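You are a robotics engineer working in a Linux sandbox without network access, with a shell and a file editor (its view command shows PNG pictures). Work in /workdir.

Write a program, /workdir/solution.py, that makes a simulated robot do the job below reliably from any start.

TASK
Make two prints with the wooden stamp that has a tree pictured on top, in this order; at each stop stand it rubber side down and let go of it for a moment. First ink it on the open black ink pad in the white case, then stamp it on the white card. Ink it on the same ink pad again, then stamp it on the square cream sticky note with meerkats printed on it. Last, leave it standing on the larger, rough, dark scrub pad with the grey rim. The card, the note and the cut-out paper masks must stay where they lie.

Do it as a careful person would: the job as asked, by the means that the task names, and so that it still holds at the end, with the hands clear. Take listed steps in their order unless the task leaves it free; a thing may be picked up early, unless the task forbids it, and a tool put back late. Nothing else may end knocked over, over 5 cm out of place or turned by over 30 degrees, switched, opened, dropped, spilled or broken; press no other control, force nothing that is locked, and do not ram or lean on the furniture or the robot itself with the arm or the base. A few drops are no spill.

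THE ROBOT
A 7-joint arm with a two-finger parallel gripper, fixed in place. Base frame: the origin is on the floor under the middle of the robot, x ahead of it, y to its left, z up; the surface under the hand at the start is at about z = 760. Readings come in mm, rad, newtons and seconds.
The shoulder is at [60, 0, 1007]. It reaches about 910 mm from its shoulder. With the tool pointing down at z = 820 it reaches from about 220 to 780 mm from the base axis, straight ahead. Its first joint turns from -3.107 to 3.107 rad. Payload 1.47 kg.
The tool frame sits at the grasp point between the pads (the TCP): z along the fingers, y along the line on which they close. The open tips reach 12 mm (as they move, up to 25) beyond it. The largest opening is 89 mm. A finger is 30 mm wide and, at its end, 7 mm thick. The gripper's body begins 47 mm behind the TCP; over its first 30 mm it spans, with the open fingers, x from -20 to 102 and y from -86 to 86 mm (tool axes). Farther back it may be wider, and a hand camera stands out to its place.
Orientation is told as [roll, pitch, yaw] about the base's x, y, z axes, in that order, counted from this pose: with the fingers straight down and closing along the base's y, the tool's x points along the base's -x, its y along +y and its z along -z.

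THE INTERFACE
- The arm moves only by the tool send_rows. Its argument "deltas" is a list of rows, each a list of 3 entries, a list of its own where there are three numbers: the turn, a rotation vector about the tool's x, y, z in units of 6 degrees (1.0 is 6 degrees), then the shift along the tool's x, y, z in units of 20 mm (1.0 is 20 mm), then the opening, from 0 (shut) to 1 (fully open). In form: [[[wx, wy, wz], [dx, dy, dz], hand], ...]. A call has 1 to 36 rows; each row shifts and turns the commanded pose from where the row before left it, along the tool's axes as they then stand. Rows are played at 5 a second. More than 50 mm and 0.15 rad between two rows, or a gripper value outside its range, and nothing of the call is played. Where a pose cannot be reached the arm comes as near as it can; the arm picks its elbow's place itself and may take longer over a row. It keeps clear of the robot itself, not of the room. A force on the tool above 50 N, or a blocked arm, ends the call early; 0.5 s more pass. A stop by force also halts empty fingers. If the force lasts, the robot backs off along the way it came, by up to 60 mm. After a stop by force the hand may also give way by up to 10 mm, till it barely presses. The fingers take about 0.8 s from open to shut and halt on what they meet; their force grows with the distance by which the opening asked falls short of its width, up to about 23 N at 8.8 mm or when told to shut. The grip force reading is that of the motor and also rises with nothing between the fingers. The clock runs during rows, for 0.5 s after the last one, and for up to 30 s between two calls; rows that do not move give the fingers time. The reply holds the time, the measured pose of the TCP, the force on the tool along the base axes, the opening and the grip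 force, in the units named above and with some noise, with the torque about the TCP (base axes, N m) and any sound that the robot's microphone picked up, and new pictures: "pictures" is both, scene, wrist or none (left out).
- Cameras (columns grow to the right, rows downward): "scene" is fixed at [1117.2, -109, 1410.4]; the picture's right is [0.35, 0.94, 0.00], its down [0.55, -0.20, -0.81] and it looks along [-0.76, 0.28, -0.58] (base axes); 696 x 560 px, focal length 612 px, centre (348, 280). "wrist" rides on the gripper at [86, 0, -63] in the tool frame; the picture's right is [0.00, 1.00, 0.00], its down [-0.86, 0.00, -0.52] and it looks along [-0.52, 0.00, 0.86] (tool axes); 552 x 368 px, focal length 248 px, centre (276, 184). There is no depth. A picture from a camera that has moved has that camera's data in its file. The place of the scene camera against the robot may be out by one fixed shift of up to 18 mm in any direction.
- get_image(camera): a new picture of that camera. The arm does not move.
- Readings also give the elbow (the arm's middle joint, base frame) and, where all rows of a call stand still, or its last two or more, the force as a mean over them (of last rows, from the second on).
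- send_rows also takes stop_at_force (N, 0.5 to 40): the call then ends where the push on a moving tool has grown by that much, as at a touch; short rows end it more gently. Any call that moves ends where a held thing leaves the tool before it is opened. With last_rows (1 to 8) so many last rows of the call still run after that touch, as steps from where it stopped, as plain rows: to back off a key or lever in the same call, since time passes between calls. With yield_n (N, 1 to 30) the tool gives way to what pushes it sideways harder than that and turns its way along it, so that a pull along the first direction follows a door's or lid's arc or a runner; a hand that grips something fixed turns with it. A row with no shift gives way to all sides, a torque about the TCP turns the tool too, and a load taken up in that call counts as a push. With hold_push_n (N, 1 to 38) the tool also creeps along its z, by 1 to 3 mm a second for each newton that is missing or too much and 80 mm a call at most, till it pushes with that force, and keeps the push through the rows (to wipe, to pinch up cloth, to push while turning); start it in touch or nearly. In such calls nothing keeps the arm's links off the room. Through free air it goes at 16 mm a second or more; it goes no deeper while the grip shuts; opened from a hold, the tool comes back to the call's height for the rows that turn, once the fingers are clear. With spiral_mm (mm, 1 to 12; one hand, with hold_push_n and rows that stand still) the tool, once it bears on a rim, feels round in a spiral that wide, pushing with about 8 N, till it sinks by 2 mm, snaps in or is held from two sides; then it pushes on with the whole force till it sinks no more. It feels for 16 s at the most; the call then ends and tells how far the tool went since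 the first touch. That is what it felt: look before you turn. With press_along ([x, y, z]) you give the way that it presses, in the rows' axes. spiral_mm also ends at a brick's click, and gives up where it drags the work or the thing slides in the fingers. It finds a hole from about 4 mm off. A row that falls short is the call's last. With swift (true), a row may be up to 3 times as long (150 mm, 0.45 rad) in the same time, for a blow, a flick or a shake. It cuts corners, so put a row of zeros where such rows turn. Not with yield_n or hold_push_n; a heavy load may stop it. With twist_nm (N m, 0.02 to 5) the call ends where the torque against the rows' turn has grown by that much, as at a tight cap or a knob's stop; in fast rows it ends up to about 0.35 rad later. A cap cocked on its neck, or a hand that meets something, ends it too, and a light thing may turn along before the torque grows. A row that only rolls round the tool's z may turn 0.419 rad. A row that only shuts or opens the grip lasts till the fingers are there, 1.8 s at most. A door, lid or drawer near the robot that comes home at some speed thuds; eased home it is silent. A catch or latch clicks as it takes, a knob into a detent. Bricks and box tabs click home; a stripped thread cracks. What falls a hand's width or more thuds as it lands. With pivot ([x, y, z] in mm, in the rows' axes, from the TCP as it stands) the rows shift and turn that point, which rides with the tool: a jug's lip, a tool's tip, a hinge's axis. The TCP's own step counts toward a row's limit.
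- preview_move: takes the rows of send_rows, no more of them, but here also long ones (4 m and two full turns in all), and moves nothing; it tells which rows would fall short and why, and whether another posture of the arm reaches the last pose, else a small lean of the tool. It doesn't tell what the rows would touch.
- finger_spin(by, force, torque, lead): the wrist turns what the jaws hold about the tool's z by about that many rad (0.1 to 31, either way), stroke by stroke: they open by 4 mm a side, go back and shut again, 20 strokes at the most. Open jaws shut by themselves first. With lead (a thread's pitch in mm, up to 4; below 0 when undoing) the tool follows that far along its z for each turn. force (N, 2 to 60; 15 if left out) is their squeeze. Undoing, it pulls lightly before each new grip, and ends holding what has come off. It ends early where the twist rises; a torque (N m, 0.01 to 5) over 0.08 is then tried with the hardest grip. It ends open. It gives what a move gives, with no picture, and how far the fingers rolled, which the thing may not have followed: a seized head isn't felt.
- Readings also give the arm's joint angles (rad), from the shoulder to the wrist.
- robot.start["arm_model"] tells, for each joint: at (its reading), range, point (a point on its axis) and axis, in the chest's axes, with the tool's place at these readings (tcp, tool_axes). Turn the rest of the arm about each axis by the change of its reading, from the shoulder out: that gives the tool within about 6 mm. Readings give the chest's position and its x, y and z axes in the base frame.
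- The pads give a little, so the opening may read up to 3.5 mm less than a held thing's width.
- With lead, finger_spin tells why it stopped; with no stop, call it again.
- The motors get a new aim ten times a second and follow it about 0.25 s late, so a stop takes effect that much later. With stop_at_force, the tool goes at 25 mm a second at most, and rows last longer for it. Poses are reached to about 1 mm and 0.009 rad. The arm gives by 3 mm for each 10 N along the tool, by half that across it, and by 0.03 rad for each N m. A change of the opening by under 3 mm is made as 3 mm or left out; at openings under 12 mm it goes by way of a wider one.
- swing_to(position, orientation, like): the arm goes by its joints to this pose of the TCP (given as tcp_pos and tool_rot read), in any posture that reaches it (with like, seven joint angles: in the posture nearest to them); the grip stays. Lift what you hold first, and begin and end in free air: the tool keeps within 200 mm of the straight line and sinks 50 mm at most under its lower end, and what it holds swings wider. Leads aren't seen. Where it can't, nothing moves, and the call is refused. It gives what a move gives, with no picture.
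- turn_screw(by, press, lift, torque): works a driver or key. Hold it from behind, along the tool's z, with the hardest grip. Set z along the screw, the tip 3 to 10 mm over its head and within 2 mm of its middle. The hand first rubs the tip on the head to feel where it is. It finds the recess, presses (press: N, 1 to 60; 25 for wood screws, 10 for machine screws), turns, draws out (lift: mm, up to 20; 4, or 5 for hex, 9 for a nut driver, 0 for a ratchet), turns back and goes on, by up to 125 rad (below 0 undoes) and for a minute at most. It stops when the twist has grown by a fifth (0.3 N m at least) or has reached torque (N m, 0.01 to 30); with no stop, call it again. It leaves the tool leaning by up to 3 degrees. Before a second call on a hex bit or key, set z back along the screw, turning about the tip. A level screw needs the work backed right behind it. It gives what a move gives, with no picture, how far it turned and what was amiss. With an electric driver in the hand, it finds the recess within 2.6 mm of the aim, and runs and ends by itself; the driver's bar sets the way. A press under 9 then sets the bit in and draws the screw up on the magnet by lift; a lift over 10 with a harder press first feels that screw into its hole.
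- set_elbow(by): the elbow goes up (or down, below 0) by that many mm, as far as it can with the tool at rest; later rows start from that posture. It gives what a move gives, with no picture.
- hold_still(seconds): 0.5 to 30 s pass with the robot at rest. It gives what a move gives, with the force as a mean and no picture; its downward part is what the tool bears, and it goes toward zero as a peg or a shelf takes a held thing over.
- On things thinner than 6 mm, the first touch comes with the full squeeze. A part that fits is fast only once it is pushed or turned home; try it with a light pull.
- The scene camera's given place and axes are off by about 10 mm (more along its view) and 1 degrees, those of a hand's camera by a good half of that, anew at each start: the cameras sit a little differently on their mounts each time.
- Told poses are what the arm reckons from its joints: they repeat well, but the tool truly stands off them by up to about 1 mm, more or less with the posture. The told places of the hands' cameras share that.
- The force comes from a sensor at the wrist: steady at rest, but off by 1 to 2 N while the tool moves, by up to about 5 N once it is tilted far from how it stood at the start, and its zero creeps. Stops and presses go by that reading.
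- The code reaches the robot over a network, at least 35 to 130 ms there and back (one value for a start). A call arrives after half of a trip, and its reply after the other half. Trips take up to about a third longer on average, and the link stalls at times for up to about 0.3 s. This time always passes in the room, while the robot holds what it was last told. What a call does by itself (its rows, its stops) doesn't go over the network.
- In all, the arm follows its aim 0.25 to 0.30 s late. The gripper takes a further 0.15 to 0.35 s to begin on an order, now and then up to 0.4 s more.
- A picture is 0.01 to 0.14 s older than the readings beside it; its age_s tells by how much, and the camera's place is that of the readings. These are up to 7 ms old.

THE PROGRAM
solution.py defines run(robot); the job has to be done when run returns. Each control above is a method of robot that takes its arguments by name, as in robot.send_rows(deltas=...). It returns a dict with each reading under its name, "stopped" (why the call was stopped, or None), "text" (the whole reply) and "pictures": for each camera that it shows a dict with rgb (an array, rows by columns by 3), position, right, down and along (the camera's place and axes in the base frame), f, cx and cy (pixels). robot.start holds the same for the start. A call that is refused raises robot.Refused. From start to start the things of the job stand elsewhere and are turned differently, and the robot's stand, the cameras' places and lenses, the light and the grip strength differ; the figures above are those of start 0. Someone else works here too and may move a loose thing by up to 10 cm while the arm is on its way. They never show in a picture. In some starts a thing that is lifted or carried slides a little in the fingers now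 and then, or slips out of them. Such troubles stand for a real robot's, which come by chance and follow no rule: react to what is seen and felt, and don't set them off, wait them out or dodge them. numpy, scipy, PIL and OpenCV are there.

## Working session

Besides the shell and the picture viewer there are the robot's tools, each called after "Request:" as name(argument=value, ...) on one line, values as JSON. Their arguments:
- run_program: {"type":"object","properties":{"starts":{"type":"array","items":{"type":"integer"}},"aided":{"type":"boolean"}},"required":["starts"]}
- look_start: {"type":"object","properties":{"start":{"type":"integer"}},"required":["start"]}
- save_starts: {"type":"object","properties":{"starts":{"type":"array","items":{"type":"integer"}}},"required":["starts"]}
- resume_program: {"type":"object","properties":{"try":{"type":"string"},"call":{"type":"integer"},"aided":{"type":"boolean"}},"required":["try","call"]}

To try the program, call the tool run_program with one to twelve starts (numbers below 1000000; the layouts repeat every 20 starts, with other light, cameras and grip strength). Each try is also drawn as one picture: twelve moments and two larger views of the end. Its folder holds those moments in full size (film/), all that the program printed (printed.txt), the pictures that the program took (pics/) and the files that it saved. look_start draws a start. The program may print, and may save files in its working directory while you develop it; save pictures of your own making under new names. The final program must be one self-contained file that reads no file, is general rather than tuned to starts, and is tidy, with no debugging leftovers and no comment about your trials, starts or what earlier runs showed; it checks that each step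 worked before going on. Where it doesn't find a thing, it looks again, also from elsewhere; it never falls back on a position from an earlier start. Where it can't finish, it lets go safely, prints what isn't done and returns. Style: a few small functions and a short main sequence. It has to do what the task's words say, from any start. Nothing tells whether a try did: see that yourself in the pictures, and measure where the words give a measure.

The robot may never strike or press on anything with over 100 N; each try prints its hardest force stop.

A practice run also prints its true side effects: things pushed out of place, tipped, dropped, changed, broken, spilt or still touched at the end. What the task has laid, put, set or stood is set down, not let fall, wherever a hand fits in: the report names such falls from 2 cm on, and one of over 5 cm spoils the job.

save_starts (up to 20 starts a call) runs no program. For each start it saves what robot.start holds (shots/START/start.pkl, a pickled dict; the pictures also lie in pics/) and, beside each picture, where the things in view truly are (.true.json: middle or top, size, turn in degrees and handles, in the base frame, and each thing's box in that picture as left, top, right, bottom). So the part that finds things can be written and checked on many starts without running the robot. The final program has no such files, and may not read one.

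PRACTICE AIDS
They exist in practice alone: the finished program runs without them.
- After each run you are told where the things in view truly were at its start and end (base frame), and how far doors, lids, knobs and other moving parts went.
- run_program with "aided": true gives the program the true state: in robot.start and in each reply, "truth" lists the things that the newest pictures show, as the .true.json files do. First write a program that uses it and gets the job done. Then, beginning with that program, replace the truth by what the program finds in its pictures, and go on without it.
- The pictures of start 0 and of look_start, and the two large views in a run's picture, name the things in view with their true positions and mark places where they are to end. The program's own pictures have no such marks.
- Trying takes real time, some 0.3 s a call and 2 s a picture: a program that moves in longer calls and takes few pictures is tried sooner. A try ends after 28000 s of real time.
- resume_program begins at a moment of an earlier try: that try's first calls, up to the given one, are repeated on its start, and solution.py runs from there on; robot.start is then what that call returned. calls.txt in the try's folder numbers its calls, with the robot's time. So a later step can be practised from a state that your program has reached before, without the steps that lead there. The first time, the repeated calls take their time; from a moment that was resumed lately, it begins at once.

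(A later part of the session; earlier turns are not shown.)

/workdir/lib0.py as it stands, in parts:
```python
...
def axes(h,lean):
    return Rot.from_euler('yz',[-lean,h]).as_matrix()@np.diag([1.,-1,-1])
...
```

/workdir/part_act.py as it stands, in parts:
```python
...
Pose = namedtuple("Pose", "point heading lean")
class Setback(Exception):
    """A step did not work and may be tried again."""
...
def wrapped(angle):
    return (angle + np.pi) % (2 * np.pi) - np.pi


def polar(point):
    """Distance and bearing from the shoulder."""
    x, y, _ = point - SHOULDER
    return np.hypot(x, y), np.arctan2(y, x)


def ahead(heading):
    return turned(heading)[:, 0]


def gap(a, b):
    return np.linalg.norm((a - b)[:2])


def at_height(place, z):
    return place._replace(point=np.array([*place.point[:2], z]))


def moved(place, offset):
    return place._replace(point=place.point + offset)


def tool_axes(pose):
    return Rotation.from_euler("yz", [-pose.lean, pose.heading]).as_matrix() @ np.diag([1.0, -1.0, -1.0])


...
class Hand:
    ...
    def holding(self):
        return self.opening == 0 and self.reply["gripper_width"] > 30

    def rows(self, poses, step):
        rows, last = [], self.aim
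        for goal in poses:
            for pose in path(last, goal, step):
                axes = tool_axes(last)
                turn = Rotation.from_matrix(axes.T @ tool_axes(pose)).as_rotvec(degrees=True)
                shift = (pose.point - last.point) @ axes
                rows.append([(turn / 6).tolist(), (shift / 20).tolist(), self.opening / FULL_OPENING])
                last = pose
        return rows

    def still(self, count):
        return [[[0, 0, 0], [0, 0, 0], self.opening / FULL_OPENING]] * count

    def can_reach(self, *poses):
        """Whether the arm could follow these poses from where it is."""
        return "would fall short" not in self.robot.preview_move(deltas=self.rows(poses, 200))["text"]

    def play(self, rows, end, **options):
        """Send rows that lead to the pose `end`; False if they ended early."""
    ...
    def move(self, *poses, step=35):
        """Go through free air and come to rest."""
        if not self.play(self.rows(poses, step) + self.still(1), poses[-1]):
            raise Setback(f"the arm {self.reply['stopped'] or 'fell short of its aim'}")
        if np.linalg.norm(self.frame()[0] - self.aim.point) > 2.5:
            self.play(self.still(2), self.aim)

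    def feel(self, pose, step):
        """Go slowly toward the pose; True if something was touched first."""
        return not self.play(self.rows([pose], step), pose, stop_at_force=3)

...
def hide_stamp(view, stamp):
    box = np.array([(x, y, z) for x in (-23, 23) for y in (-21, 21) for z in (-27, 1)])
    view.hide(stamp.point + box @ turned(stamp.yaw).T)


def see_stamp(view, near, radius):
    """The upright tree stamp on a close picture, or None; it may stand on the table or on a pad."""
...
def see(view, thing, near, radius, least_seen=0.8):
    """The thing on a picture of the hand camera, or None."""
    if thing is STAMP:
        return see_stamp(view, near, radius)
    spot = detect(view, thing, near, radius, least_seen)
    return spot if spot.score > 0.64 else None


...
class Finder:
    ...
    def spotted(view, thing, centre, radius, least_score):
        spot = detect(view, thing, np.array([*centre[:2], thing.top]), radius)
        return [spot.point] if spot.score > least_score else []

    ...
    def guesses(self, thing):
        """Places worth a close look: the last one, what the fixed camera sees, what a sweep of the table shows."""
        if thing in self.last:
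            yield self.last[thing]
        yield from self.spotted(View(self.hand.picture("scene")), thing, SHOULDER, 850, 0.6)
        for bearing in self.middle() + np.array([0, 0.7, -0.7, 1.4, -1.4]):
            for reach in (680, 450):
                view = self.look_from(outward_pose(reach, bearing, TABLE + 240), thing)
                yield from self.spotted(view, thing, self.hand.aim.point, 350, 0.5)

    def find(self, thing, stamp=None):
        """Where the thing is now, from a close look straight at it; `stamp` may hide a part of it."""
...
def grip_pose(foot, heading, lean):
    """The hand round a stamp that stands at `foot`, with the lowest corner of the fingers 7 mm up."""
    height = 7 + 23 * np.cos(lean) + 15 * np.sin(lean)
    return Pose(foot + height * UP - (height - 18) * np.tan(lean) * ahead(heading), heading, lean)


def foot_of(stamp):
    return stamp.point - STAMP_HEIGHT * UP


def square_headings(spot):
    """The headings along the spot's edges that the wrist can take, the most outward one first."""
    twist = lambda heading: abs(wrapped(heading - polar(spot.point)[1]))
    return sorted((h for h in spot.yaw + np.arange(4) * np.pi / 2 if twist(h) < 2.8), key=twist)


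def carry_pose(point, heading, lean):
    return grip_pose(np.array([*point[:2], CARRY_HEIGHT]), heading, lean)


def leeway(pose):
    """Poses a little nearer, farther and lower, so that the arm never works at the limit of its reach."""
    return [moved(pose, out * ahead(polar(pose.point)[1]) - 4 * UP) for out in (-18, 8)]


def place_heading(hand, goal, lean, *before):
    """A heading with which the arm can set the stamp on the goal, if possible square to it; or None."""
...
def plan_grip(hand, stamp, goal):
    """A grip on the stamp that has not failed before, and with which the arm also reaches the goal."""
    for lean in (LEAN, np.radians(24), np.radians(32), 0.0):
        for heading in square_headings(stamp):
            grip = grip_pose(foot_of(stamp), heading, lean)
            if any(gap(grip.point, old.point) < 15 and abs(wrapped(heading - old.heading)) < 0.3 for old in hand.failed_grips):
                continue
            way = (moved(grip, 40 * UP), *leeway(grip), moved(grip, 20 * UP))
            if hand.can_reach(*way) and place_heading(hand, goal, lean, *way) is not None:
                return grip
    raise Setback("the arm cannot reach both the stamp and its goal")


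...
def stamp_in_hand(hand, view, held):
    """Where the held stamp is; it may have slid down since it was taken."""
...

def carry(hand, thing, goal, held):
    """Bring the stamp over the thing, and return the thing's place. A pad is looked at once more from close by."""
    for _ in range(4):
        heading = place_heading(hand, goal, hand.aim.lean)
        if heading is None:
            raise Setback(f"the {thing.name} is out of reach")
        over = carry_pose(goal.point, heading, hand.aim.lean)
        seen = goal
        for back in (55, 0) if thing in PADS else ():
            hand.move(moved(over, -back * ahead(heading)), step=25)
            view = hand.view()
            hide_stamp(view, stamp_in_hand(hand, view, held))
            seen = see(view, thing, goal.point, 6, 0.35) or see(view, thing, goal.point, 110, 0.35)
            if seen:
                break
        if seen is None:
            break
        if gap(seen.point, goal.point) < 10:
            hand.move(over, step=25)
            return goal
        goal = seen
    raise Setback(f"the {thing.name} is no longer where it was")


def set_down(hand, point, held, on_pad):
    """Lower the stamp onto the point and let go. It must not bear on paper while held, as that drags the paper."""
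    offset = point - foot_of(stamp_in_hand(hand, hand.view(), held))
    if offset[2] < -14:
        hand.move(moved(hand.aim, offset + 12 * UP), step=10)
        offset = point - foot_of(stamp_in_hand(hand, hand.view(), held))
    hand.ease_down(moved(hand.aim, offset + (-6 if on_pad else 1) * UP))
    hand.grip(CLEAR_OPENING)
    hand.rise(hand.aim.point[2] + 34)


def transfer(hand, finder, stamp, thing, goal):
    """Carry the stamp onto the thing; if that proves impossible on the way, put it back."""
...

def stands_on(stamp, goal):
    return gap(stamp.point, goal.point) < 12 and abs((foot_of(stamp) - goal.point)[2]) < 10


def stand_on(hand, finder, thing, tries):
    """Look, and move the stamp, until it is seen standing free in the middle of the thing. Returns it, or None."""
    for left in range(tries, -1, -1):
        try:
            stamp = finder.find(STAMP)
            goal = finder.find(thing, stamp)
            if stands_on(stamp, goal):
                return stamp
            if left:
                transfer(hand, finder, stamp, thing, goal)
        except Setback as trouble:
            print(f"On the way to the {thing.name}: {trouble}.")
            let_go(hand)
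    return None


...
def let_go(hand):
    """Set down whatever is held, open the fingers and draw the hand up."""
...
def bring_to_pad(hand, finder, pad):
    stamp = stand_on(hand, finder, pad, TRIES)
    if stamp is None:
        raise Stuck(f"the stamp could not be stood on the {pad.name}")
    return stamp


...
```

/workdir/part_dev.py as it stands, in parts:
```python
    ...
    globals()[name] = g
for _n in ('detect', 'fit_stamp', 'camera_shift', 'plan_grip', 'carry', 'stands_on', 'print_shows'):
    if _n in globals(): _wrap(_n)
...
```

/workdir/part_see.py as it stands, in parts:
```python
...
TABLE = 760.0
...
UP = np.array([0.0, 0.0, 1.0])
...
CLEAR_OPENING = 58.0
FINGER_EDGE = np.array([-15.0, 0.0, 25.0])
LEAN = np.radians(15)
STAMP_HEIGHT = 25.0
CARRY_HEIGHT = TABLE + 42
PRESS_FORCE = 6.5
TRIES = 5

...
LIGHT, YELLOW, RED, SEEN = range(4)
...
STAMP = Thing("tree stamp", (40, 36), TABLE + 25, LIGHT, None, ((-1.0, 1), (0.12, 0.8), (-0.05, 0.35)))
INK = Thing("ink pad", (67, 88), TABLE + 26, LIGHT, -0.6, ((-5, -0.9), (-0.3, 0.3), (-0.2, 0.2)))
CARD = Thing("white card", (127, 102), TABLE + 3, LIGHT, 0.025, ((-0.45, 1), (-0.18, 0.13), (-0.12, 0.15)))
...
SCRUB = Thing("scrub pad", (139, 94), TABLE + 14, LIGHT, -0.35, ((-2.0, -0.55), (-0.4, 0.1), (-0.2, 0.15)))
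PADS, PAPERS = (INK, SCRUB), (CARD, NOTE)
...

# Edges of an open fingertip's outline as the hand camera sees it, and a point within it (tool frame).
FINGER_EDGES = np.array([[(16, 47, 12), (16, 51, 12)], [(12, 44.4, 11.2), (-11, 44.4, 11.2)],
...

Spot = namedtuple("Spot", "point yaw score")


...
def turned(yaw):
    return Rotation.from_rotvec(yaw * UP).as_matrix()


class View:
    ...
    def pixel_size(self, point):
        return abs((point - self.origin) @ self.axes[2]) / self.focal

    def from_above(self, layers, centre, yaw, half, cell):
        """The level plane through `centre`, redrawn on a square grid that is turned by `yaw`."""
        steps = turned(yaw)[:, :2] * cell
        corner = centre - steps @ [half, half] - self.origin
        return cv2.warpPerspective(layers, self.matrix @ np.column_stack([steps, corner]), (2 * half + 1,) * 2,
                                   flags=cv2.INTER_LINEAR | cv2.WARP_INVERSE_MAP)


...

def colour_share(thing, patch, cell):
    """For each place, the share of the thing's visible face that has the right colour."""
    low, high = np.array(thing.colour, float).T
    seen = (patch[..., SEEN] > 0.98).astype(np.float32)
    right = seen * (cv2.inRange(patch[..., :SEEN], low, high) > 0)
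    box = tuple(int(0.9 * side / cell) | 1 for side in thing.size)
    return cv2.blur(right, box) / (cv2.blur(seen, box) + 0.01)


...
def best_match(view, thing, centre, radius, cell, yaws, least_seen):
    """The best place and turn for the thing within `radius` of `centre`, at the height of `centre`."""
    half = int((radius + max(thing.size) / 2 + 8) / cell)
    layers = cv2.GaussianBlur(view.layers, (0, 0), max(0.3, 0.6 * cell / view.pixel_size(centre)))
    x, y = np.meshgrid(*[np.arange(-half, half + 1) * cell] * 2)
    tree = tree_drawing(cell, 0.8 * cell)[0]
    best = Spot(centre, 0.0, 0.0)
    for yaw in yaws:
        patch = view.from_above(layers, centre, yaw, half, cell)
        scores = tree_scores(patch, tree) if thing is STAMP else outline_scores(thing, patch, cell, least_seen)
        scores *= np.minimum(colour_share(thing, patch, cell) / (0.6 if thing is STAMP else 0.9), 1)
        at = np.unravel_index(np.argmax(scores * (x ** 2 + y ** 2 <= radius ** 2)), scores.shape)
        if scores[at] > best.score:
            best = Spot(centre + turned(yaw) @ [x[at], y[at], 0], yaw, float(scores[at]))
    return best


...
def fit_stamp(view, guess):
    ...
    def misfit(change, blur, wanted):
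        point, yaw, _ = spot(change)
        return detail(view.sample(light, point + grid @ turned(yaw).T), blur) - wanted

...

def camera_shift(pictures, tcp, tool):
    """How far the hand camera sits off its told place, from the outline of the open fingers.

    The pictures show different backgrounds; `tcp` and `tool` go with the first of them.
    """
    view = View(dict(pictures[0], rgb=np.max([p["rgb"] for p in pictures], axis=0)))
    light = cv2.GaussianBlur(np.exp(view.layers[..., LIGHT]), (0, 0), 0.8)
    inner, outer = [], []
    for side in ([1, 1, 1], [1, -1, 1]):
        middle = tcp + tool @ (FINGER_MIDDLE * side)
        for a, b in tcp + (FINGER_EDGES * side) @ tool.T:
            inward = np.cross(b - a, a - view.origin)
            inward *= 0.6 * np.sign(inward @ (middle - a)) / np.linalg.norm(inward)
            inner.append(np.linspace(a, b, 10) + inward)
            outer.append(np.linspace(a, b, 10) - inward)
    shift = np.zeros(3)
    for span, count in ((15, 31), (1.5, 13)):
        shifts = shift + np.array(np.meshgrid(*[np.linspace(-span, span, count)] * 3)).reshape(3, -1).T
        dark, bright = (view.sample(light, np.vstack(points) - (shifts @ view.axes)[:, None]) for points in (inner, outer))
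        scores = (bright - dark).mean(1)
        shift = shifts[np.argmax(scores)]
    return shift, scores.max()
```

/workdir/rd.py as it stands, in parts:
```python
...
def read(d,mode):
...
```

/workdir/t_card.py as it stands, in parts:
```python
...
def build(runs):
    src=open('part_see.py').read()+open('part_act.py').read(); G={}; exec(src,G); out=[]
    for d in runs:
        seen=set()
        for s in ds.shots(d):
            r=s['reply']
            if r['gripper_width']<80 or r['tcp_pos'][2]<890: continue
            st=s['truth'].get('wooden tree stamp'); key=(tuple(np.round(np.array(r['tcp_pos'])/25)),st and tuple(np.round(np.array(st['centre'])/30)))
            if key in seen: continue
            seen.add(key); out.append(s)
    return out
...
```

```bash
cd /workdir && cp part_act.py part_act_017.py && cp part_see.py part_see_017.py && python3 - <<'E'
def rep(a,b):
    global s
    assert s.count(a)==1,(a,s.count(a))
    s=s.replace(a,b)
s=open('part_see.py').read()
rep('''LEAN = np.radians(15)
''','''LEAN = np.radians(15)
GRIP_LEANS = np.radians([15, 24, 32, 0])
ROLL_LEANS = np.radians([-20, 55])
''')
rep('''# Edges of an open fingertip's''','''# The stamp's body about its middle: the rubber, and the grooved block in two convex halves.
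RUBBER = [(side * x, y, z) for x, y in ((9, -15.7), (17.8, 6.3), (11.5, 12), (4, 14.7))
          for side in (-1, 1) for z in (-10.7, -13.1)]
BLOCK = [[(x * (21 - groove), y * (18.9 - groove), z) for x in (-1, 1) for y in (-1, 1)
          for z, groove in ((face, 0), (3, 1.6))] for face in (-8.7, 13.1)]

# The ways it can rest; on a side, the tree faces along the yaw.
RESTS = UPRIGHT, UPSIDE_DOWN, *SIDES = [Rotation.from_euler("zy", angles, degrees=True).as_matrix() for angles in
                                        ((0, 0), (0, 180), (0, 90), (90, 90), (180, 90), (270, 90))]

# Edges of an open fingertip's''')
rep('''Spot = namedtuple("Spot", "point yaw score")
''','''# Where a thing was seen: the middle of its top, or the very middle of a tipped stamp.
Spot = namedtuple("Spot", "point yaw score rest", defaults=[UPRIGHT])
''')
rep('''        point, yaw, _ = spot(change)
''','''        point, yaw, *_ = spot(change)
''')
rep('''    def from_above(self, layers, centre, yaw, half, cell):''','''    def smoothed(self, centre, cell):
        """The layers, blurred to suit a grid of this cell size around `centre`."""
        return cv2.GaussianBlur(self.layers, (0, 0), max(0.3, 0.6 * cell / self.pixel_size(centre)))

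    def from_above(self, layers, centre, yaw, half, cell):''')
rep('''    layers = cv2.GaussianBlur(view.layers, (0, 0), max(0.3, 0.6 * cell / view.pixel_size(centre)))
''','''    layers = view.smoothed(centre, cell)
''')
rep('''def colour_share(thing, patch, cell):
    """For each place, the share of the thing's visible face that has the right colour."""
    low, high = np.array(thing.colour, float).T
    seen = (patch[..., SEEN] > 0.98).astype(np.float32)
    right = seen * (cv2.inRange(patch[..., :SEEN], low, high) > 0)
    box = tuple(int(0.9 * side / cell) | 1 for side in thing.size)
    return cv2.blur(right, box) / (cv2.blur(seen, box) + 0.01)
''','''def coloured_like(thing, patch):
    """1 where the patch shows the thing's colour, else 0."""
    low, high = np.array([*thing.colour, (0.98, 2)], float).T
    return (cv2.inRange(patch, low, high) > 0).astype(np.float32)


def colour_share(thing, patch, cell):
    """For each place, the share of the thing's visible face that has the right colour."""
    seen = (patch[..., SEEN] > 0.98).astype(np.float32)
    box = tuple(int(0.9 * side / cell) | 1 for side in thing.size)
    return cv2.blur(coloured_like(thing, patch), box) / (cv2.blur(seen, box) + 0.01)
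''')
rep('''def camera_shift(''','''def body_drawing(eye, axes, cell):
    """The stamp's body with these axes, seen from `eye` on its level plane: how yellow, how red, and where wooden."""
    side, fine = 2 * int(36 / cell) + 1, 4
    canvas = np.zeros((side * fine, side * fine, 3), np.float32)
    parts = [(RUBBER, (1, 1, 0))] + [(half, (1, 0.35, 1)) for half in BLOCK]
    for corners, colour in parts[::1 if eye @ axes[:, 2] > -8 else -1]:
        rays = np.array(corners) @ axes.T - eye
        flat = (eye - rays * eye[2] / rays[:, 2:])[:, :2]
        cv2.fillConvexPoly(canvas, cv2.convexHull(((flat / cell + side / 2) * fine).astype(np.int32)), colour)
    return cv2.split(cv2.resize(canvas, (side, side), interpolation=cv2.INTER_AREA))


def body_matches(view, centre, radius, cell, rests, yaws):
    """For each rest and yaw, the best place for the stamp's body around `centre`."""
    patch = view.from_above(view.smoothed(centre, cell), centre, 0, int((radius + 36) / cell), cell)
    layers, wooden = cv2.split(patch), coloured_like(STAMP, patch)
    for rest, yaw in product(rests, yaws):
        yellow, red, wood = body_drawing(view.origin - centre, turned(yaw) @ rest, cell)
        scores = (cv2.matchTemplate(layers[YELLOW], yellow, cv2.TM_CCOEFF_NORMED)
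                  + cv2.matchTemplate(layers[RED], red, cv2.TM_CCOEFF_NORMED)) / 2
        scores *= np.minimum(cv2.matchTemplate(wooden, wood, cv2.TM_CCORR) / wood.sum() / 0.7, 1)
        _, score, _, at = cv2.minMaxLoc(scores)
        yield Spot(centre + np.append((np.array(at) - len(scores) // 2) * cell, 0), yaw, score, rest)


def see_tipped(view, near, radius):
    """A stamp that lies on its side or back, on the table or on a pad; or None."""
    best = lambda spots: max(spots, key=lambda spot: spot.score)
    rough = best(body_matches(view, np.array([*near[:2], STAMP.top]), radius, 2.0, RESTS, np.radians(range(0, 360, 15))))
    yaws = rough.yaw + np.radians([quarter + trim for quarter in range(0, 360, 90) for trim in range(-10, 11, 5)])
    sight, spots = rough.point - view.origin, []
    for ground, rest in product((TABLE + 1, SCRUB.top, INK.top), RESTS):
        rise = ground + abs(rest[2]) @ [*STAMP.size, STAMP_HEIGHT] / 2 - rough.point[2]
        spots += body_matches(view, rough.point + rise * sight / sight[2], 14, 1.0, [rest], yaws)
    stamp = best(spots)
    return stamp if stamp.score > 0.74 and stamp.rest is not UPRIGHT else None


def camera_shift(''')
open('part_see.py','w').write(s)

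s=open('part_act.py').read()
rep('''        return see_stamp(view, near, radius)
    spot =''','''        return see_stamp(view, near, radius) or see_tipped(view, near, radius)
    spot =''')
rep('''                yield from self.spotted(view, thing, self.hand.aim.point, 350, 0.5)
''','''                below = self.hand.aim.point
                yield from self.spotted(view, thing, below, 350, 0.5)
                if thing is STAMP and (tipped := see_tipped(view, below, 250)):
                    yield tipped.point
''')
rep('''    for lean in (LEAN, np.radians(24), np.radians(32), 0.0):
        for heading in square_headings(stamp):
            grip = grip_pose(foot_of(stamp), heading, lean)
            if any(gap(grip.point, old.point) < 15 and abs(wrapped(heading - old.heading)) < 0.3 for old in hand.failed_grips):
                continue
            way = (moved(grip, 40 * UP), *leeway(grip), moved(grip, 20 * UP))
            if hand.can_reach(*way) and place_heading(hand, goal, lean, *way) is not None:
                return grip
''','''    for lean, heading in product(GRIP_LEANS, square_headings(stamp)):
        grip = grip_pose(foot_of(stamp), heading, lean)
        way = (moved(grip, 40 * UP), *leeway(grip), moved(grip, 20 * UP))
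        if not hand.has_failed(grip) and hand.can_reach(*way) and place_heading(hand, goal, lean, *way) is not None:
            return grip
''')
rep('''    def rows(self, poses, step):''','''    def has_failed(self, grip):
        return any(gap(grip.point, old.point) < 15 and abs(wrapped(grip.heading - old.heading)) < 0.3
                   for old in self.failed_grips)

    def rows(self, poses, step):''')
i=s.index('def carry(hand'); j=s.index('def set_down(')
s=s[:i]+'''def look_again(hand, pad, goal, over, held):
    """Look at the pad from close by, past the held stamp. Returns `goal` if it is still there, else its new place."""
    for back in (55, 0):
        hand.move(moved(over, -back * ahead(over.heading)), step=25)
        view = hand.view()
        hide_stamp(view, stamp_in_hand(hand, view, held))
        seen = goal if see(view, pad, goal.point, 6, 0.35) else see(view, pad, goal.point, 110, 0.35)
        if seen:
            return seen
    raise Setback(f"the {pad.name} is no longer where it was")


def carry(hand, thing, goal, held):
    """Bring the stamp over the thing, and return the thing's place."""
    for _ in range(4):
        heading = place_heading(hand, goal, hand.aim.lean)
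        if heading is None:
            break
        over = carry_pose(goal.point, heading, hand.aim.lean)
        seen = look_again(hand, thing, goal, over, held) if thing in PADS else goal
        if seen is goal:
            hand.move(over, step=25)
            return goal
        goal = seen
    raise Setback(f"the {thing.name} could not be reached")


'''+s[j:]
rep('''def stands_on(stamp, goal):''','''def centred_pose(middle, heading, lean):
    """The hand with the stamp's middle between its fingertips."""
    pose = Pose(middle, heading, lean)
    return moved(pose, -21 * tool_axes(pose)[:, 2])


def plan_roll(hand, stamp, scrub, goal):
    """Poses to take a tipped stamp, lift it, bring it over a pad and lower it, a quarter turn nearer to upright.

    The last turn ends on the goal, the others on the scrub pad; a stamp out of reach for a turn is only moved there.
    """
    on_side = stamp.rest is not UPSIDE_DOWN
    headings = [stamp.yaw, stamp.yaw + np.pi] if on_side else square_headings(stamp)
    ways = [(heading, *ROLL_LEANS, goal if on_side else scrub) for heading in headings[:1 if on_side else 4]]
    ways += [(heading, lean, lean, scrub) for lean, heading in product(GRIP_LEANS, headings)]
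    for (heading, lean, new_lean, pad), twist in product(ways, (1.2, -1.2, 0.6, -0.6)):
        take, lift = (centred_pose(at_height(stamp, z).point, heading, lean) for z in (stamp.point[2], ROLL_HEIGHT))
        over, lower = (centred_pose(at_height(pad, z).point, polar(pad.point)[1] + twist, new_lean)
                       for z in (ROLL_HEIGHT, pad.point[2] + 8))
        if not hand.has_failed(take) and hand.can_reach(lift, *leeway(take), lift, over, *leeway(lower)):
            return take, lift, over, lower
    raise Setback("the tipped stamp is out of reach")


def roll(hand, finder, stamp, goal):
    """Turn a tipped stamp a quarter turn toward upright."""
    take, lift, over, lower = plan_roll(hand, stamp, finder.find(SCRUB, stamp), goal)
    hand.grip(CLEAR_OPENING + 6)
    hand.move(at_height(take, max(take.point[2] + 40, TABLE + 70)))
    if hand.feel(take, 5):
        hand.move(moved(hand.aim, 4 * UP))
    hand.grip(0)
    if not hand.holding():
        hand.failed_grips.append(take)
        raise Setback("the fingers missed the tipped stamp")
    try:
        hand.move(lift, step=15)
        hand.move(over, step=25)
        hand.feel(lower, 2)
        let_go(hand)
    finally:
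        finder.last[STAMP] = np.array([*hand.aim.point[:2], STAMP.top])


def stands_on(stamp, goal):''')
rep('''    return gap(stamp.point, goal.point) < 12 and abs((foot_of(stamp) - goal.point)[2]) < 10
''','''    return stamp.rest is UPRIGHT and gap(stamp.point, goal.point) < 12 and abs((foot_of(stamp) - goal.point)[2]) < 10
''')
rep('''            if left:
                transfer(hand, finder, stamp, thing, goal)
''','''            if left and stamp.rest is UPRIGHT:
                transfer(hand, finder, stamp, thing, goal)
            elif left and thing in PADS:
                roll(hand, finder, stamp, goal)
''')
rep('''        hand.feel(lower, 2)
        let_go(hand)
''','''        hand.feel(lower, 2)
        hand.grip(CLEAR_OPENING)
''')
rep("stand_on(hand, finder, pad, TRIES)","stand_on(hand, finder, pad, 2 * TRIES)")
open('part_act.py','w').write(s)
s=open('part_see.py').read()
rep('''CARRY_HEIGHT = TABLE + 42
''','''CARRY_HEIGHT = TABLE + 42
ROLL_HEIGHT = TABLE + 68
''')
open('part_see.py','w').write(s)
E
cat > tip.py <<'E'
from part_see import *
def see_lying(view,near,radius):
    return see_tipped(view,near,radius) or Spot(np.array(near,float)+500,0,0.0)
E
timeout 300 python3 t_tip.py tip
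sed -i "s/for _n in ('detect', 'fit_stamp',/for _n in ('see_tipped', 'plan_roll', 'detect', 'fit_stamp',/" part_dev.py
cat > part_drop.py <<'E'

_carry0 = carry
_drops = {'n': 0}
def carry(hand, thing, goal, held):
    rng = _drops.setdefault('rng', np.random.default_rng(int(abs(hand.robot.start['tcp_pos'][0]) * 10)))
    if thing in PAPERS and _drops['n'] < (2 if thing is CARD else 4):
        _drops['n'] += 1
        a = polar(hand.aim.point)[1] + np.pi + rng.uniform(-1.7, 1.7)
        edge = moved(hand.aim, ahead(a) * rng.uniform(42, 62) + 3 * UP); end = moved(edge, 50 * ahead(a))
        rows = hand.rows([edge], 25); hand.aim = edge; hand.opening = CLEAR_OPENING
        hand.play(rows + hand.still(2), edge)
        hand.play(hand.still(3), edge)
        t = [t for t in hand.reply.get('truth', []) if t['name'] == 'wooden tree stamp']
        print('DROP', t and (t[0]['centre'], t[0]['tilt']))
        raise Setback('dropped')
    return _carry0(hand, thing, goal, held)
E
sed 's/^TRIES = 5/TRIES = 5/' part_see.py > /dev/null; cat part_see.py part_act.py part_drop.py part_dev.py > solution.py; python3 -c "import solution"
```

```text
None n 144 found 144 class ok 144 score min/5%/med [0.74, 0.84, 0.91] lat 50/95/max [1.6 3.4 5.2] high 0 low 1 yaw95 [4.4 4.7] upright [0.0, 0.0, 0.0] t 1.0
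83 2 019_start8 scrub 0.95 [ -2.2  -1.1 -13.5   0.    1.4] [-0. -0. -1.]
```

Request:
run_program(starts=[21,22,38,35], aided=true)

```text
start 21: the program ran to its end; ended at 265 s after 503 calls; force stops 0; side effects: tree stamp tipped; picture: runs/020_start21/film.png
truly, at the start (base frame, mm): wooden tree stamp middle [671.0, 148.0, 772.0], turned 118.0 degrees; black ink pad middle [743.0, 288.0, 777.0], turned -84.0 degrees; white stamped card middle [609.0, 505.0, 763.0], its own corners [[558.0, 569.0, 763.0], [558.0, 442.0, 763.0], [660.0, 442.0, 763.0], [660.0, 569.0, 763.0]], 100% lying open; stamped sticky note middle [588.0, 357.0, 765.0], its own corners [[550.0, 395.0, 763.0], [551.0, 319.0, 763.0], [626.0, 319.0, 768.0], [625.0, 395.0, 768.0]], 100% lying open; stamp scrub pad middle [367.0, 499.0, 767.0], turned -136.0 degrees; cream card middle [565.0, -10.0, 760.0], its own corners [[525.0, 40.0, 760.0], [531.0, -64.0, 760.0], [605.0, -61.0, 760.0], [599.0, 44.0, 760.0]], 100% lying open; blue card middle [560.0, -150.0, 760.0], its own corners [[527.0, -95.0, 760.0], [519.0, -200.0, 760.0], [593.0, -205.0, 760.0], [601.0, -100.0, 760.0]], 100% lying open; lid of the red ink pad middle [697.0, 0.0, 777.0], turned to -0.0 degrees (shut 0.0, open 170.0); red ink pad middle [700.0, 0.0, 767.0], turned -90.0 degrees; lid of the blue ink pad middle [697.0, -150.0, 777.0], turned to -0.0 degrees (shut 0.0, open 170.0); blue ink pad middle [700.0, -150.0, 767.0], turned -90.0 degrees; pink card middle [565.0, -295.0, 760.0], its own corners [[526.0, -244.0, 760.0], [530.0, -349.0, 760.0], [604.0, -346.0, 760.0], [600.0, -241.0, 760.0]], 100% lying open; curled spare mask middle [560.0, 255.0, 764.0], its own corners [[545.0,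 289.0, 763.0], [546.0, 221.0, 763.0], [584.0, 243.0, 767.0], [587.0, 254.0, 767.0]], 100% lying open; lid of the green ink pad middle [697.0, -300.0, 777.0], turned to -0.0 degrees (shut 0.0, open 170.0); green ink pad middle [700.0, -300.0, 767.0], turned -90.0 degrees
truly, at the end (base frame, mm): wooden tree stamp middle [711.0, 349.0, 783.0], turned -174.0 degrees; black ink pad middle [744.0, 289.0, 777.0], turned -84.0 degrees; white stamped card middle [609.0, 505.0, 763.0], its own corners [[558.0, 569.0, 763.0], [558.0, 442.0, 763.0], [660.0, 442.0, 763.0], [660.0, 569.0, 763.0]], 100% lying open; stamped sticky note middle [588.0, 357.0, 765.0], its own corners [[550.0, 395.0, 763.0], [551.0, 319.0, 763.0], [626.0, 319.0, 768.0], [625.0, 395.0, 768.0]], 100% lying open; stamp scrub pad middle [367.0, 499.0, 767.0], turned -136.0 degrees; ink pad lid middle [744.0, 288.0, 767.0], turned -84.0 degrees; curled spare mask middle [631.0, 281.0, 764.0], its own corners [[624.0, 318.0, 764.0], [609.0, 253.0, 764.0], [653.0, 264.0, 766.0], [658.0, 274.0, 766.0]], 100% lying open; curled spare mask middle [560.0, 255.0, 764.0], its own corners [[545.0, 289.0, 763.0], [546.0, 221.0, 763.0], [584.0, 243.0, 767.0], [587.0, 254.0, 767.0]], 100% lying open; grid paper pad middle [667.0, 429.0, 761.0], turned -90.0 degrees; birthday cling stamp middle [925.0, 220.0, 762.0], turned -88.0 degrees; flat meerkat mask middle [574.0, 469.0, 764.0], its own corners [[560.0, 503.0, 764.0], [560.0, 435.0, 763.0], [599.0, 457.0, 764.0], [601.0, 468.0, 764.0]], 100% lying open; meerkat stamp middle [742.0, 544.0, 783.0], turned -87.0 degrees; large acrylic block middle [748.0, 539.0, 771.0], turned -86.0 degrees; lid of the red ink pad middle [697.0, 0.0, 777.0], turned to -0.0 degrees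 (shut 0.0, open 170.0); red ink pad middle [700.0, 0.0, 767.0], turned -90.0 degrees; wooden sun stamp middle [875.0, 30.0, 772.0], turned -86.0 degrees
truly, parts that move: lid of the red ink pad turns from 0 (shut) to 170 (open) degrees: -0 at the start, -0 to -0 on the way, -0 at the end; lid of the blue ink pad turns from 0 (shut) to 170 (open) degrees: -0 at the start, -0 to -0 on the way, -0 at the end; lid of the green ink pad turns from 0 (shut) to 170 (open) degrees: -0 at the start, -0 to -0 on the way, -0 at the end
DROP ([711.0, 349.0, 783.0], 90)
On the way to the white card: dropped.
On the way to the ink pad: the tipped stamp is out of reach.
On the way to the ink pad: the tipped stamp is out of reach.
On the way to the ink pad: the tipped stamp is out of reach.
On the way to the ink pad: the tipped stamp is out of reach.
On the way to the ink pad: the tipped stamp is out of reach.
On the way to the ink pad: the tipped stamp is out of reach.
On the way to the ink pad: the tipped stamp is out of reach.
On the way to the ink pad: the tipped stamp is out of reach.
On the way to the ink pad: the tipped stamp is out of reach.
On the way to the ink pad: the tipped stamp is out of reach.
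Stopped: the stamp could not be stood on the ink pad. Not done: the print on the card, the print on the note, the stamp's place on the scrub pad.

start 22: the program ran to its end; ended at 254 s after 479 calls; force stops 0; side effects: tree stamp tipped; picture: runs/020_start22/film.png
truly, at the start (base frame, mm): wooden tree stamp middle [361.0, 148.0, 772.0], turned -77.0 degrees; black ink pad middle [743.0, 238.0, 777.0], turned -84.0 degrees; white stamped card middle [609.0, 455.0, 763.0], its own corners [[558.0, 519.0, 763.0], [558.0, 392.0, 763.0], [660.0, 392.0, 763.0], [660.0, 519.0, 763.0]], 100% lying open; stamped sticky note middle [588.0, 307.0, 765.0], its own corners [[550.0, 345.0, 763.0], [551.0, 269.0, 763.0], [626.0, 269.0, 768.0], [625.0, 345.0, 768.0]], 100% lying open; stamp scrub pad middle [428.0, 483.0, 767.0], turned 17.0 degrees; cream card middle [565.0, -60.0, 760.0], its own corners [[525.0, -10.0, 760.0], [531.0, -114.0, 760.0], [605.0, -111.0, 760.0], [599.0, -6.0, 760.0]], 100% lying open; curled spare mask middle [560.0, 205.0, 764.0], its own corners [[545.0, 239.0, 763.0], [546.0, 171.0, 763.0], [584.0, 193.0, 767.0], [587.0, 204.0, 767.0]], 100% lying open; curled spare mask middle [631.0, 231.0, 764.0], its own corners [[624.0, 268.0, 764.0], [608.0, 203.0, 764.0], [653.0, 214.0, 766.0], [658.0, 224.0, 766.0]], 100% lying open; lid of the red ink pad middle [697.0, -50.0, 777.0], turned to -0.0 degrees (shut 0.0, open 170.0); red ink pad middle [700.0, -50.0, 767.0], turned -90.0 degrees; blue card middle [560.0, -200.0, 760.0], its own corners [[527.0, -145.0, 760.0], [519.0, -250.0, 760.0], [593.0, -255.0, 760.0], [601.0, -150.0, 760.0]], 100% lying open; ink pad lid middle [743.0, 238.0, 767.0], turned -84.0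 degrees; lid of the blue ink pad middle [697.0, -200.0, 777.0], turned to -0.0 degrees (shut 0.0, open 170.0)
truly, at the end (base frame, mm): wooden tree stamp middle [760.0, 350.0, 783.0], turned 7.0 degrees; black ink pad middle [743.0, 238.0, 777.0], turned -84.0 degrees; white stamped card middle [609.0, 455.0, 763.0], its own corners [[558.0, 519.0, 763.0], [558.0, 392.0, 763.0], [660.0, 392.0, 763.0], [660.0, 519.0, 763.0]], 100% lying open; stamped sticky note middle [588.0, 307.0, 765.0], its own corners [[550.0, 345.0, 763.0], [551.0, 269.0, 763.0], [626.0, 269.0, 768.0], [625.0, 345.0, 768.0]], 100% lying open; stamp scrub pad middle [428.0, 483.0, 767.0], turned 17.0 degrees; ink pad lid middle [743.0, 238.0, 767.0], turned -84.0 degrees; curled spare mask middle [631.0, 231.0, 764.0], its own corners [[624.0, 268.0, 764.0], [609.0, 203.0, 764.0], [653.0, 214.0, 766.0], [658.0, 224.0, 766.0]], 100% lying open; curled spare mask middle [560.0, 205.0, 764.0], its own corners [[545.0, 239.0, 763.0], [546.0, 171.0, 763.0], [584.0, 193.0, 767.0], [587.0, 204.0, 767.0]], 100% lying open; grid paper pad middle [667.0, 379.0, 761.0], turned -90.0 degrees; flat meerkat mask middle [574.0, 419.0, 764.0], its own corners [[560.0, 453.0, 764.0], [560.0, 385.0, 763.0], [599.0, 407.0, 764.0], [601.0, 418.0, 764.0]], 100% lying open; meerkat stamp middle [742.0, 494.0, 783.0], turned -87.0 degrees; large acrylic block middle [748.0, 489.0, 771.0], turned -86.0 degrees; lid of the red ink pad middle [697.0, -50.0, 777.0], turned to -0.0 degrees (shut 0.0, open 170.0); red ink pad middle [700.0, -50.0, 767.0], turned -90.0 degrees; wooden sun stamp middle [875.0, -20.0, 772.0], turned -86.0 degrees; cream card middle [565.0, -60.0, 760.0], its own corners [[525.0, -10.0,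 760.0], [531.0, -114.0, 760.0], [605.0, -111.0, 760.0], [599.0, -6.0, 760.0]], 100% lying open
truly, parts that move: lid of the red ink pad turns from 0 (shut) to 170 (open) degrees: -0 at the start, -0 to -0 on the way, -0 at the end; lid of the blue ink pad turns from 0 (shut) to 170 (open) degrees: -0 at the start, -0 to -0 on the way, -0 at the end
DROP ([705.0, 306.0, 783.0], 90)
On the way to the white card: dropped.
On the way to the ink pad: the fingers missed the tipped stamp.
On the way to the ink pad: the tipped stamp is out of reach.
On the way to the ink pad: the tipped stamp is out of reach.
On the way to the ink pad: the tipped stamp is out of reach.
On the way to the ink pad: the tipped stamp is out of reach.
On the way to the ink pad: the tipped stamp is out of reach.
On the way to the ink pad: the tipped stamp is out of reach.
On the way to the ink pad: the tipped stamp is out of reach.
On the way to the ink pad: the tipped stamp is out of reach.
On the way to the ink pad: the tipped stamp is out of reach.
Stopped: the stamp could not be stood on the ink pad. Not done: the print on the card, the print on the note, the stamp's place on the scrub pad.

start 38: the program ran to its end; ended at 858 s after 540 calls; force stops 0; side effects: none; picture: runs/020_start38/film.png
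truly, at the start (base frame, mm): wooden tree stamp middle [375.0, -188.0, 772.0], turned -133.0 degrees; black ink pad middle [693.0, 188.0, 777.0], turned -84.0 degrees; white stamped card middle [559.0, 406.0, 763.0], its own corners [[508.0, 469.0, 763.0], [508.0, 342.0, 763.0], [610.0, 342.0, 763.0], [610.0, 469.0, 763.0]], 100% lying open; stamped sticky note middle [538.0, 257.0, 765.0], its own corners [[500.0, 295.0, 763.0], [500.0, 219.0, 763.0], [576.0, 220.0, 768.0], [575.0, 296.0, 768.0]], 100% lying open; stamp scrub pad middle [302.0, 144.0, 767.0], turned -78.0 degrees; flat meerkat mask middle [524.0, 369.0, 764.0], its own corners [[509.0, 403.0, 764.0], [509.0, 335.0, 763.0], [548.0, 357.0, 764.0], [551.0, 368.0, 764.0]], 100% lying open; curled spare mask middle [510.0, 155.0, 764.0], its own corners [[495.0, 189.0, 763.0], [496.0, 121.0, 763.0], [534.0, 143.0, 767.0], [537.0, 154.0, 767.0]], 100% lying open; curled spare mask middle [581.0, 181.0, 764.0], its own corners [[574.0, 218.0, 764.0], [558.0, 153.0, 764.0], [603.0, 164.0, 766.0], [608.0, 174.0, 766.0]], 100% lying open; grid paper pad middle [617.0, 329.0, 761.0], turned -90.0 degrees; ink pad lid middle [693.0, 188.0, 767.0], turned -84.0 degrees; meerkat stamp middle [691.0, 444.0, 783.0], turned -87.0 degrees; large acrylic block middle [698.0, 439.0, 771.0], turned -86.0 degrees
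truly, at the end (base frame, mm): wooden tree stamp middle [307.0, 146.0, 787.0], turned -78.0 degrees; black ink pad middle [696.0, 190.0, 777.0], turned -84.0 degrees; white stamped card middle [559.0, 406.0, 763.0], its own corners [[508.0, 469.0, 763.0], [508.0, 342.0, 763.0], [610.0, 343.0, 763.0], [609.0, 470.0, 763.0]], 100% lying open; stamped sticky note middle [538.0, 257.0, 763.0], its own corners [[500.0, 295.0, 763.0], [501.0, 219.0, 763.0], [576.0, 220.0, 763.0], [576.0, 296.0, 763.0]], 100% lying open; stamp scrub pad middle [302.0, 144.0, 767.0], turned -78.0 degrees; curled spare mask middle [510.0, 155.0, 764.0], its own corners [[495.0, 189.0, 763.0], [497.0, 121.0, 763.0], [535.0, 143.0, 767.0], [537.0, 154.0, 767.0]], 100% lying open; curled spare mask middle [581.0, 181.0, 764.0], its own corners [[574.0, 219.0, 764.0], [559.0, 153.0, 764.0], [603.0, 164.0, 763.0], [608.0, 174.0, 763.0]], 100% lying open; flat meerkat mask middle [524.0, 369.0, 764.0], its own corners [[509.0, 403.0, 764.0], [510.0, 335.0, 763.0], [548.0, 357.0, 764.0], [551.0, 368.0, 764.0]], 100% lying open; cream card middle [515.0, -110.0, 760.0], its own corners [[475.0, -60.0, 760.0], [481.0, -164.0, 760.0], [555.0, -160.0, 760.0], [549.0, -56.0, 760.0]], 100% lying open; grid paper pad middle [617.0, 330.0, 761.0], turned -90.0 degrees; ink pad lid middle [697.0, 190.0, 767.0], turned -84.0 degrees; lid of the red ink pad middle [647.0, -100.0, 777.0], turned to -0.0 degrees (shut 0.0, open 170.0); red ink pad middle [650.0, -100.0, 767.0], turned -90.0 degrees
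truly, parts that move: lid of the red ink pad turns from 0 (shut) to 170 (open) degrees: -0 at the start, -0 to -0 on the way, -0 at the end; lid of the blue ink pad turns from 0 (shut) to 170 (open) degrees: -0 at the start, -0 to -0 on the way, -0 at the end
DROP ([685.0, 291.0, 775.0], 180)
On the way to the white card: dropped.
DROP ([580.0, 159.0, 776.0], 178)
On the way to the white card: dropped.
DROP ([665.0, 294.0, 775.0], 180)
On the way to the sticky note: dropped.
DROP ([749.0, 48.0, 772.0], 180)
On the way to the sticky note: dropped.
Both prints are made, and the stamp stands on the scrub pad.

start 35: the program ran to its end; ended at 1045 s after 695 calls; force stops 0; side effects: none; picture: runs/020_start35/film.png
truly, at the start (base frame, mm): wooden tree stamp middle [465.0, -3.0, 772.0], turned -129.0 degrees; black ink pad middle [604.0, 517.0, 777.0], turned -39.0 degrees; white stamped card middle [356.0, 576.0, 763.0], its own corners [[275.0, 585.0, 763.0], [365.0, 495.0, 763.0], [437.0, 567.0, 763.0], [347.0, 657.0, 763.0]], 100% lying open; stamped sticky note middle [446.0, 456.0, 765.0], its own corners [[392.0, 456.0, 763.0], [446.0, 403.0, 763.0], [499.0, 456.0, 768.0], [445.0, 510.0, 768.0]], 100% lying open; stamp scrub pad middle [160.0, 426.0, 767.0], turned 166.0 degrees; flat meerkat mask middle [357.0, 525.0, 764.0], its own corners [[322.0, 539.0, 764.0], [370.0, 492.0, 763.0], [383.0, 534.0, 764.0], [377.0, 544.0, 764.0]], 100% lying open; grid paper pad middle [450.0, 563.0, 761.0], turned -45.0 degrees; curled spare mask middle [498.0, 364.0, 764.0], its own corners [[464.0, 378.0, 763.0], [513.0, 331.0, 763.0], [524.0, 373.0, 767.0], [518.0, 383.0, 767.0]], 100% lying open; meerkat stamp middle [422.0, 697.0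, 783.0], turned -42.0 degrees; curled spare mask middle [530.0, 433.0, 764.0], its own corners [[499.0, 454.0, 764.0], [534.0, 397.0, 764.0], [558.0, 436.0, 766.0], [554.0, 447.0, 766.0]], 100% lying open; large acrylic block middle [430.0, 699.0, 771.0], turned -41.0 degrees
truly, at the end (base frame, mm): wooden tree stamp middle [165.0, 431.0, 787.0], turned -15.0 degrees; black ink pad middle [607.0, 518.0, 777.0], turned -39.0 degrees; white stamped card middle [356.0, 576.0, 763.0], its own corners [[275.0, 585.0, 763.0], [366.0, 495.0, 763.0], [437.0, 568.0, 763.0], [347.0, 657.0, 763.0]], 100% lying open; stamped sticky note middle [446.0, 457.0, 763.0], its own corners [[392.0, 456.0, 763.0], [447.0, 403.0, 763.0], [500.0, 457.0, 763.0], [445.0, 510.0, 763.0]], 100% lying open; stamp scrub pad middle [160.0, 426.0, 767.0], turned 166.0 degrees; flat meerkat mask middle [357.0, 525.0, 764.0], its own corners [[323.0, 539.0, 764.0], [371.0, 492.0, 763.0], [383.0, 534.0, 764.0], [377.0, 544.0, 764.0]], 100% lying open; grid paper pad middle [450.0, 563.0, 761.0], turned -45.0 degrees; curled spare mask middle [498.0, 364.0, 764.0], its own corners [[464.0, 378.0, 763.0], [513.0, 331.0, 763.0], [524.0, 373.0, 767.0], [518.0, 383.0, 767.0]], 100% lying open; curled spare mask middle [530.0, 433.0, 764.0], its own corners [[499.0, 454.0, 764.0], [534.0, 397.0, 764.0], [558.0, 437.0, 763.0], [554.0, 447.0, 763.0]], 100% lying open; meerkat stamp middle [422.0, 697.0, 783.0], turned -42.0 degrees; large acrylic block middle [430.0, 699.0, 771.0], turned -41.0 degrees
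truly, parts that move: lid of the red ink pad turns from 0 (shut) to 170 (open) degrees: -0 at the start, -0 to -0 on the way, -0 at the end
DROP ([550.0, 578.0, 783.0], 90)
On the way to the white card: dropped.
On the way to the ink pad: the tipped stamp is out of reach.
DROP ([528.0, 441.0, 776.0], 179)
On the way to the white card: dropped.
DROP ([651.0, 421.0, 772.0], 180)
On the way to the sticky note: dropped.
On the way to the ink pad: the fingers missed the tipped stamp.
DROP ([507.0, 446.0, 776.0], 179)
On the way to the sticky note: dropped.
Both prints are made, and the stamp stands on the scrub pad.
```

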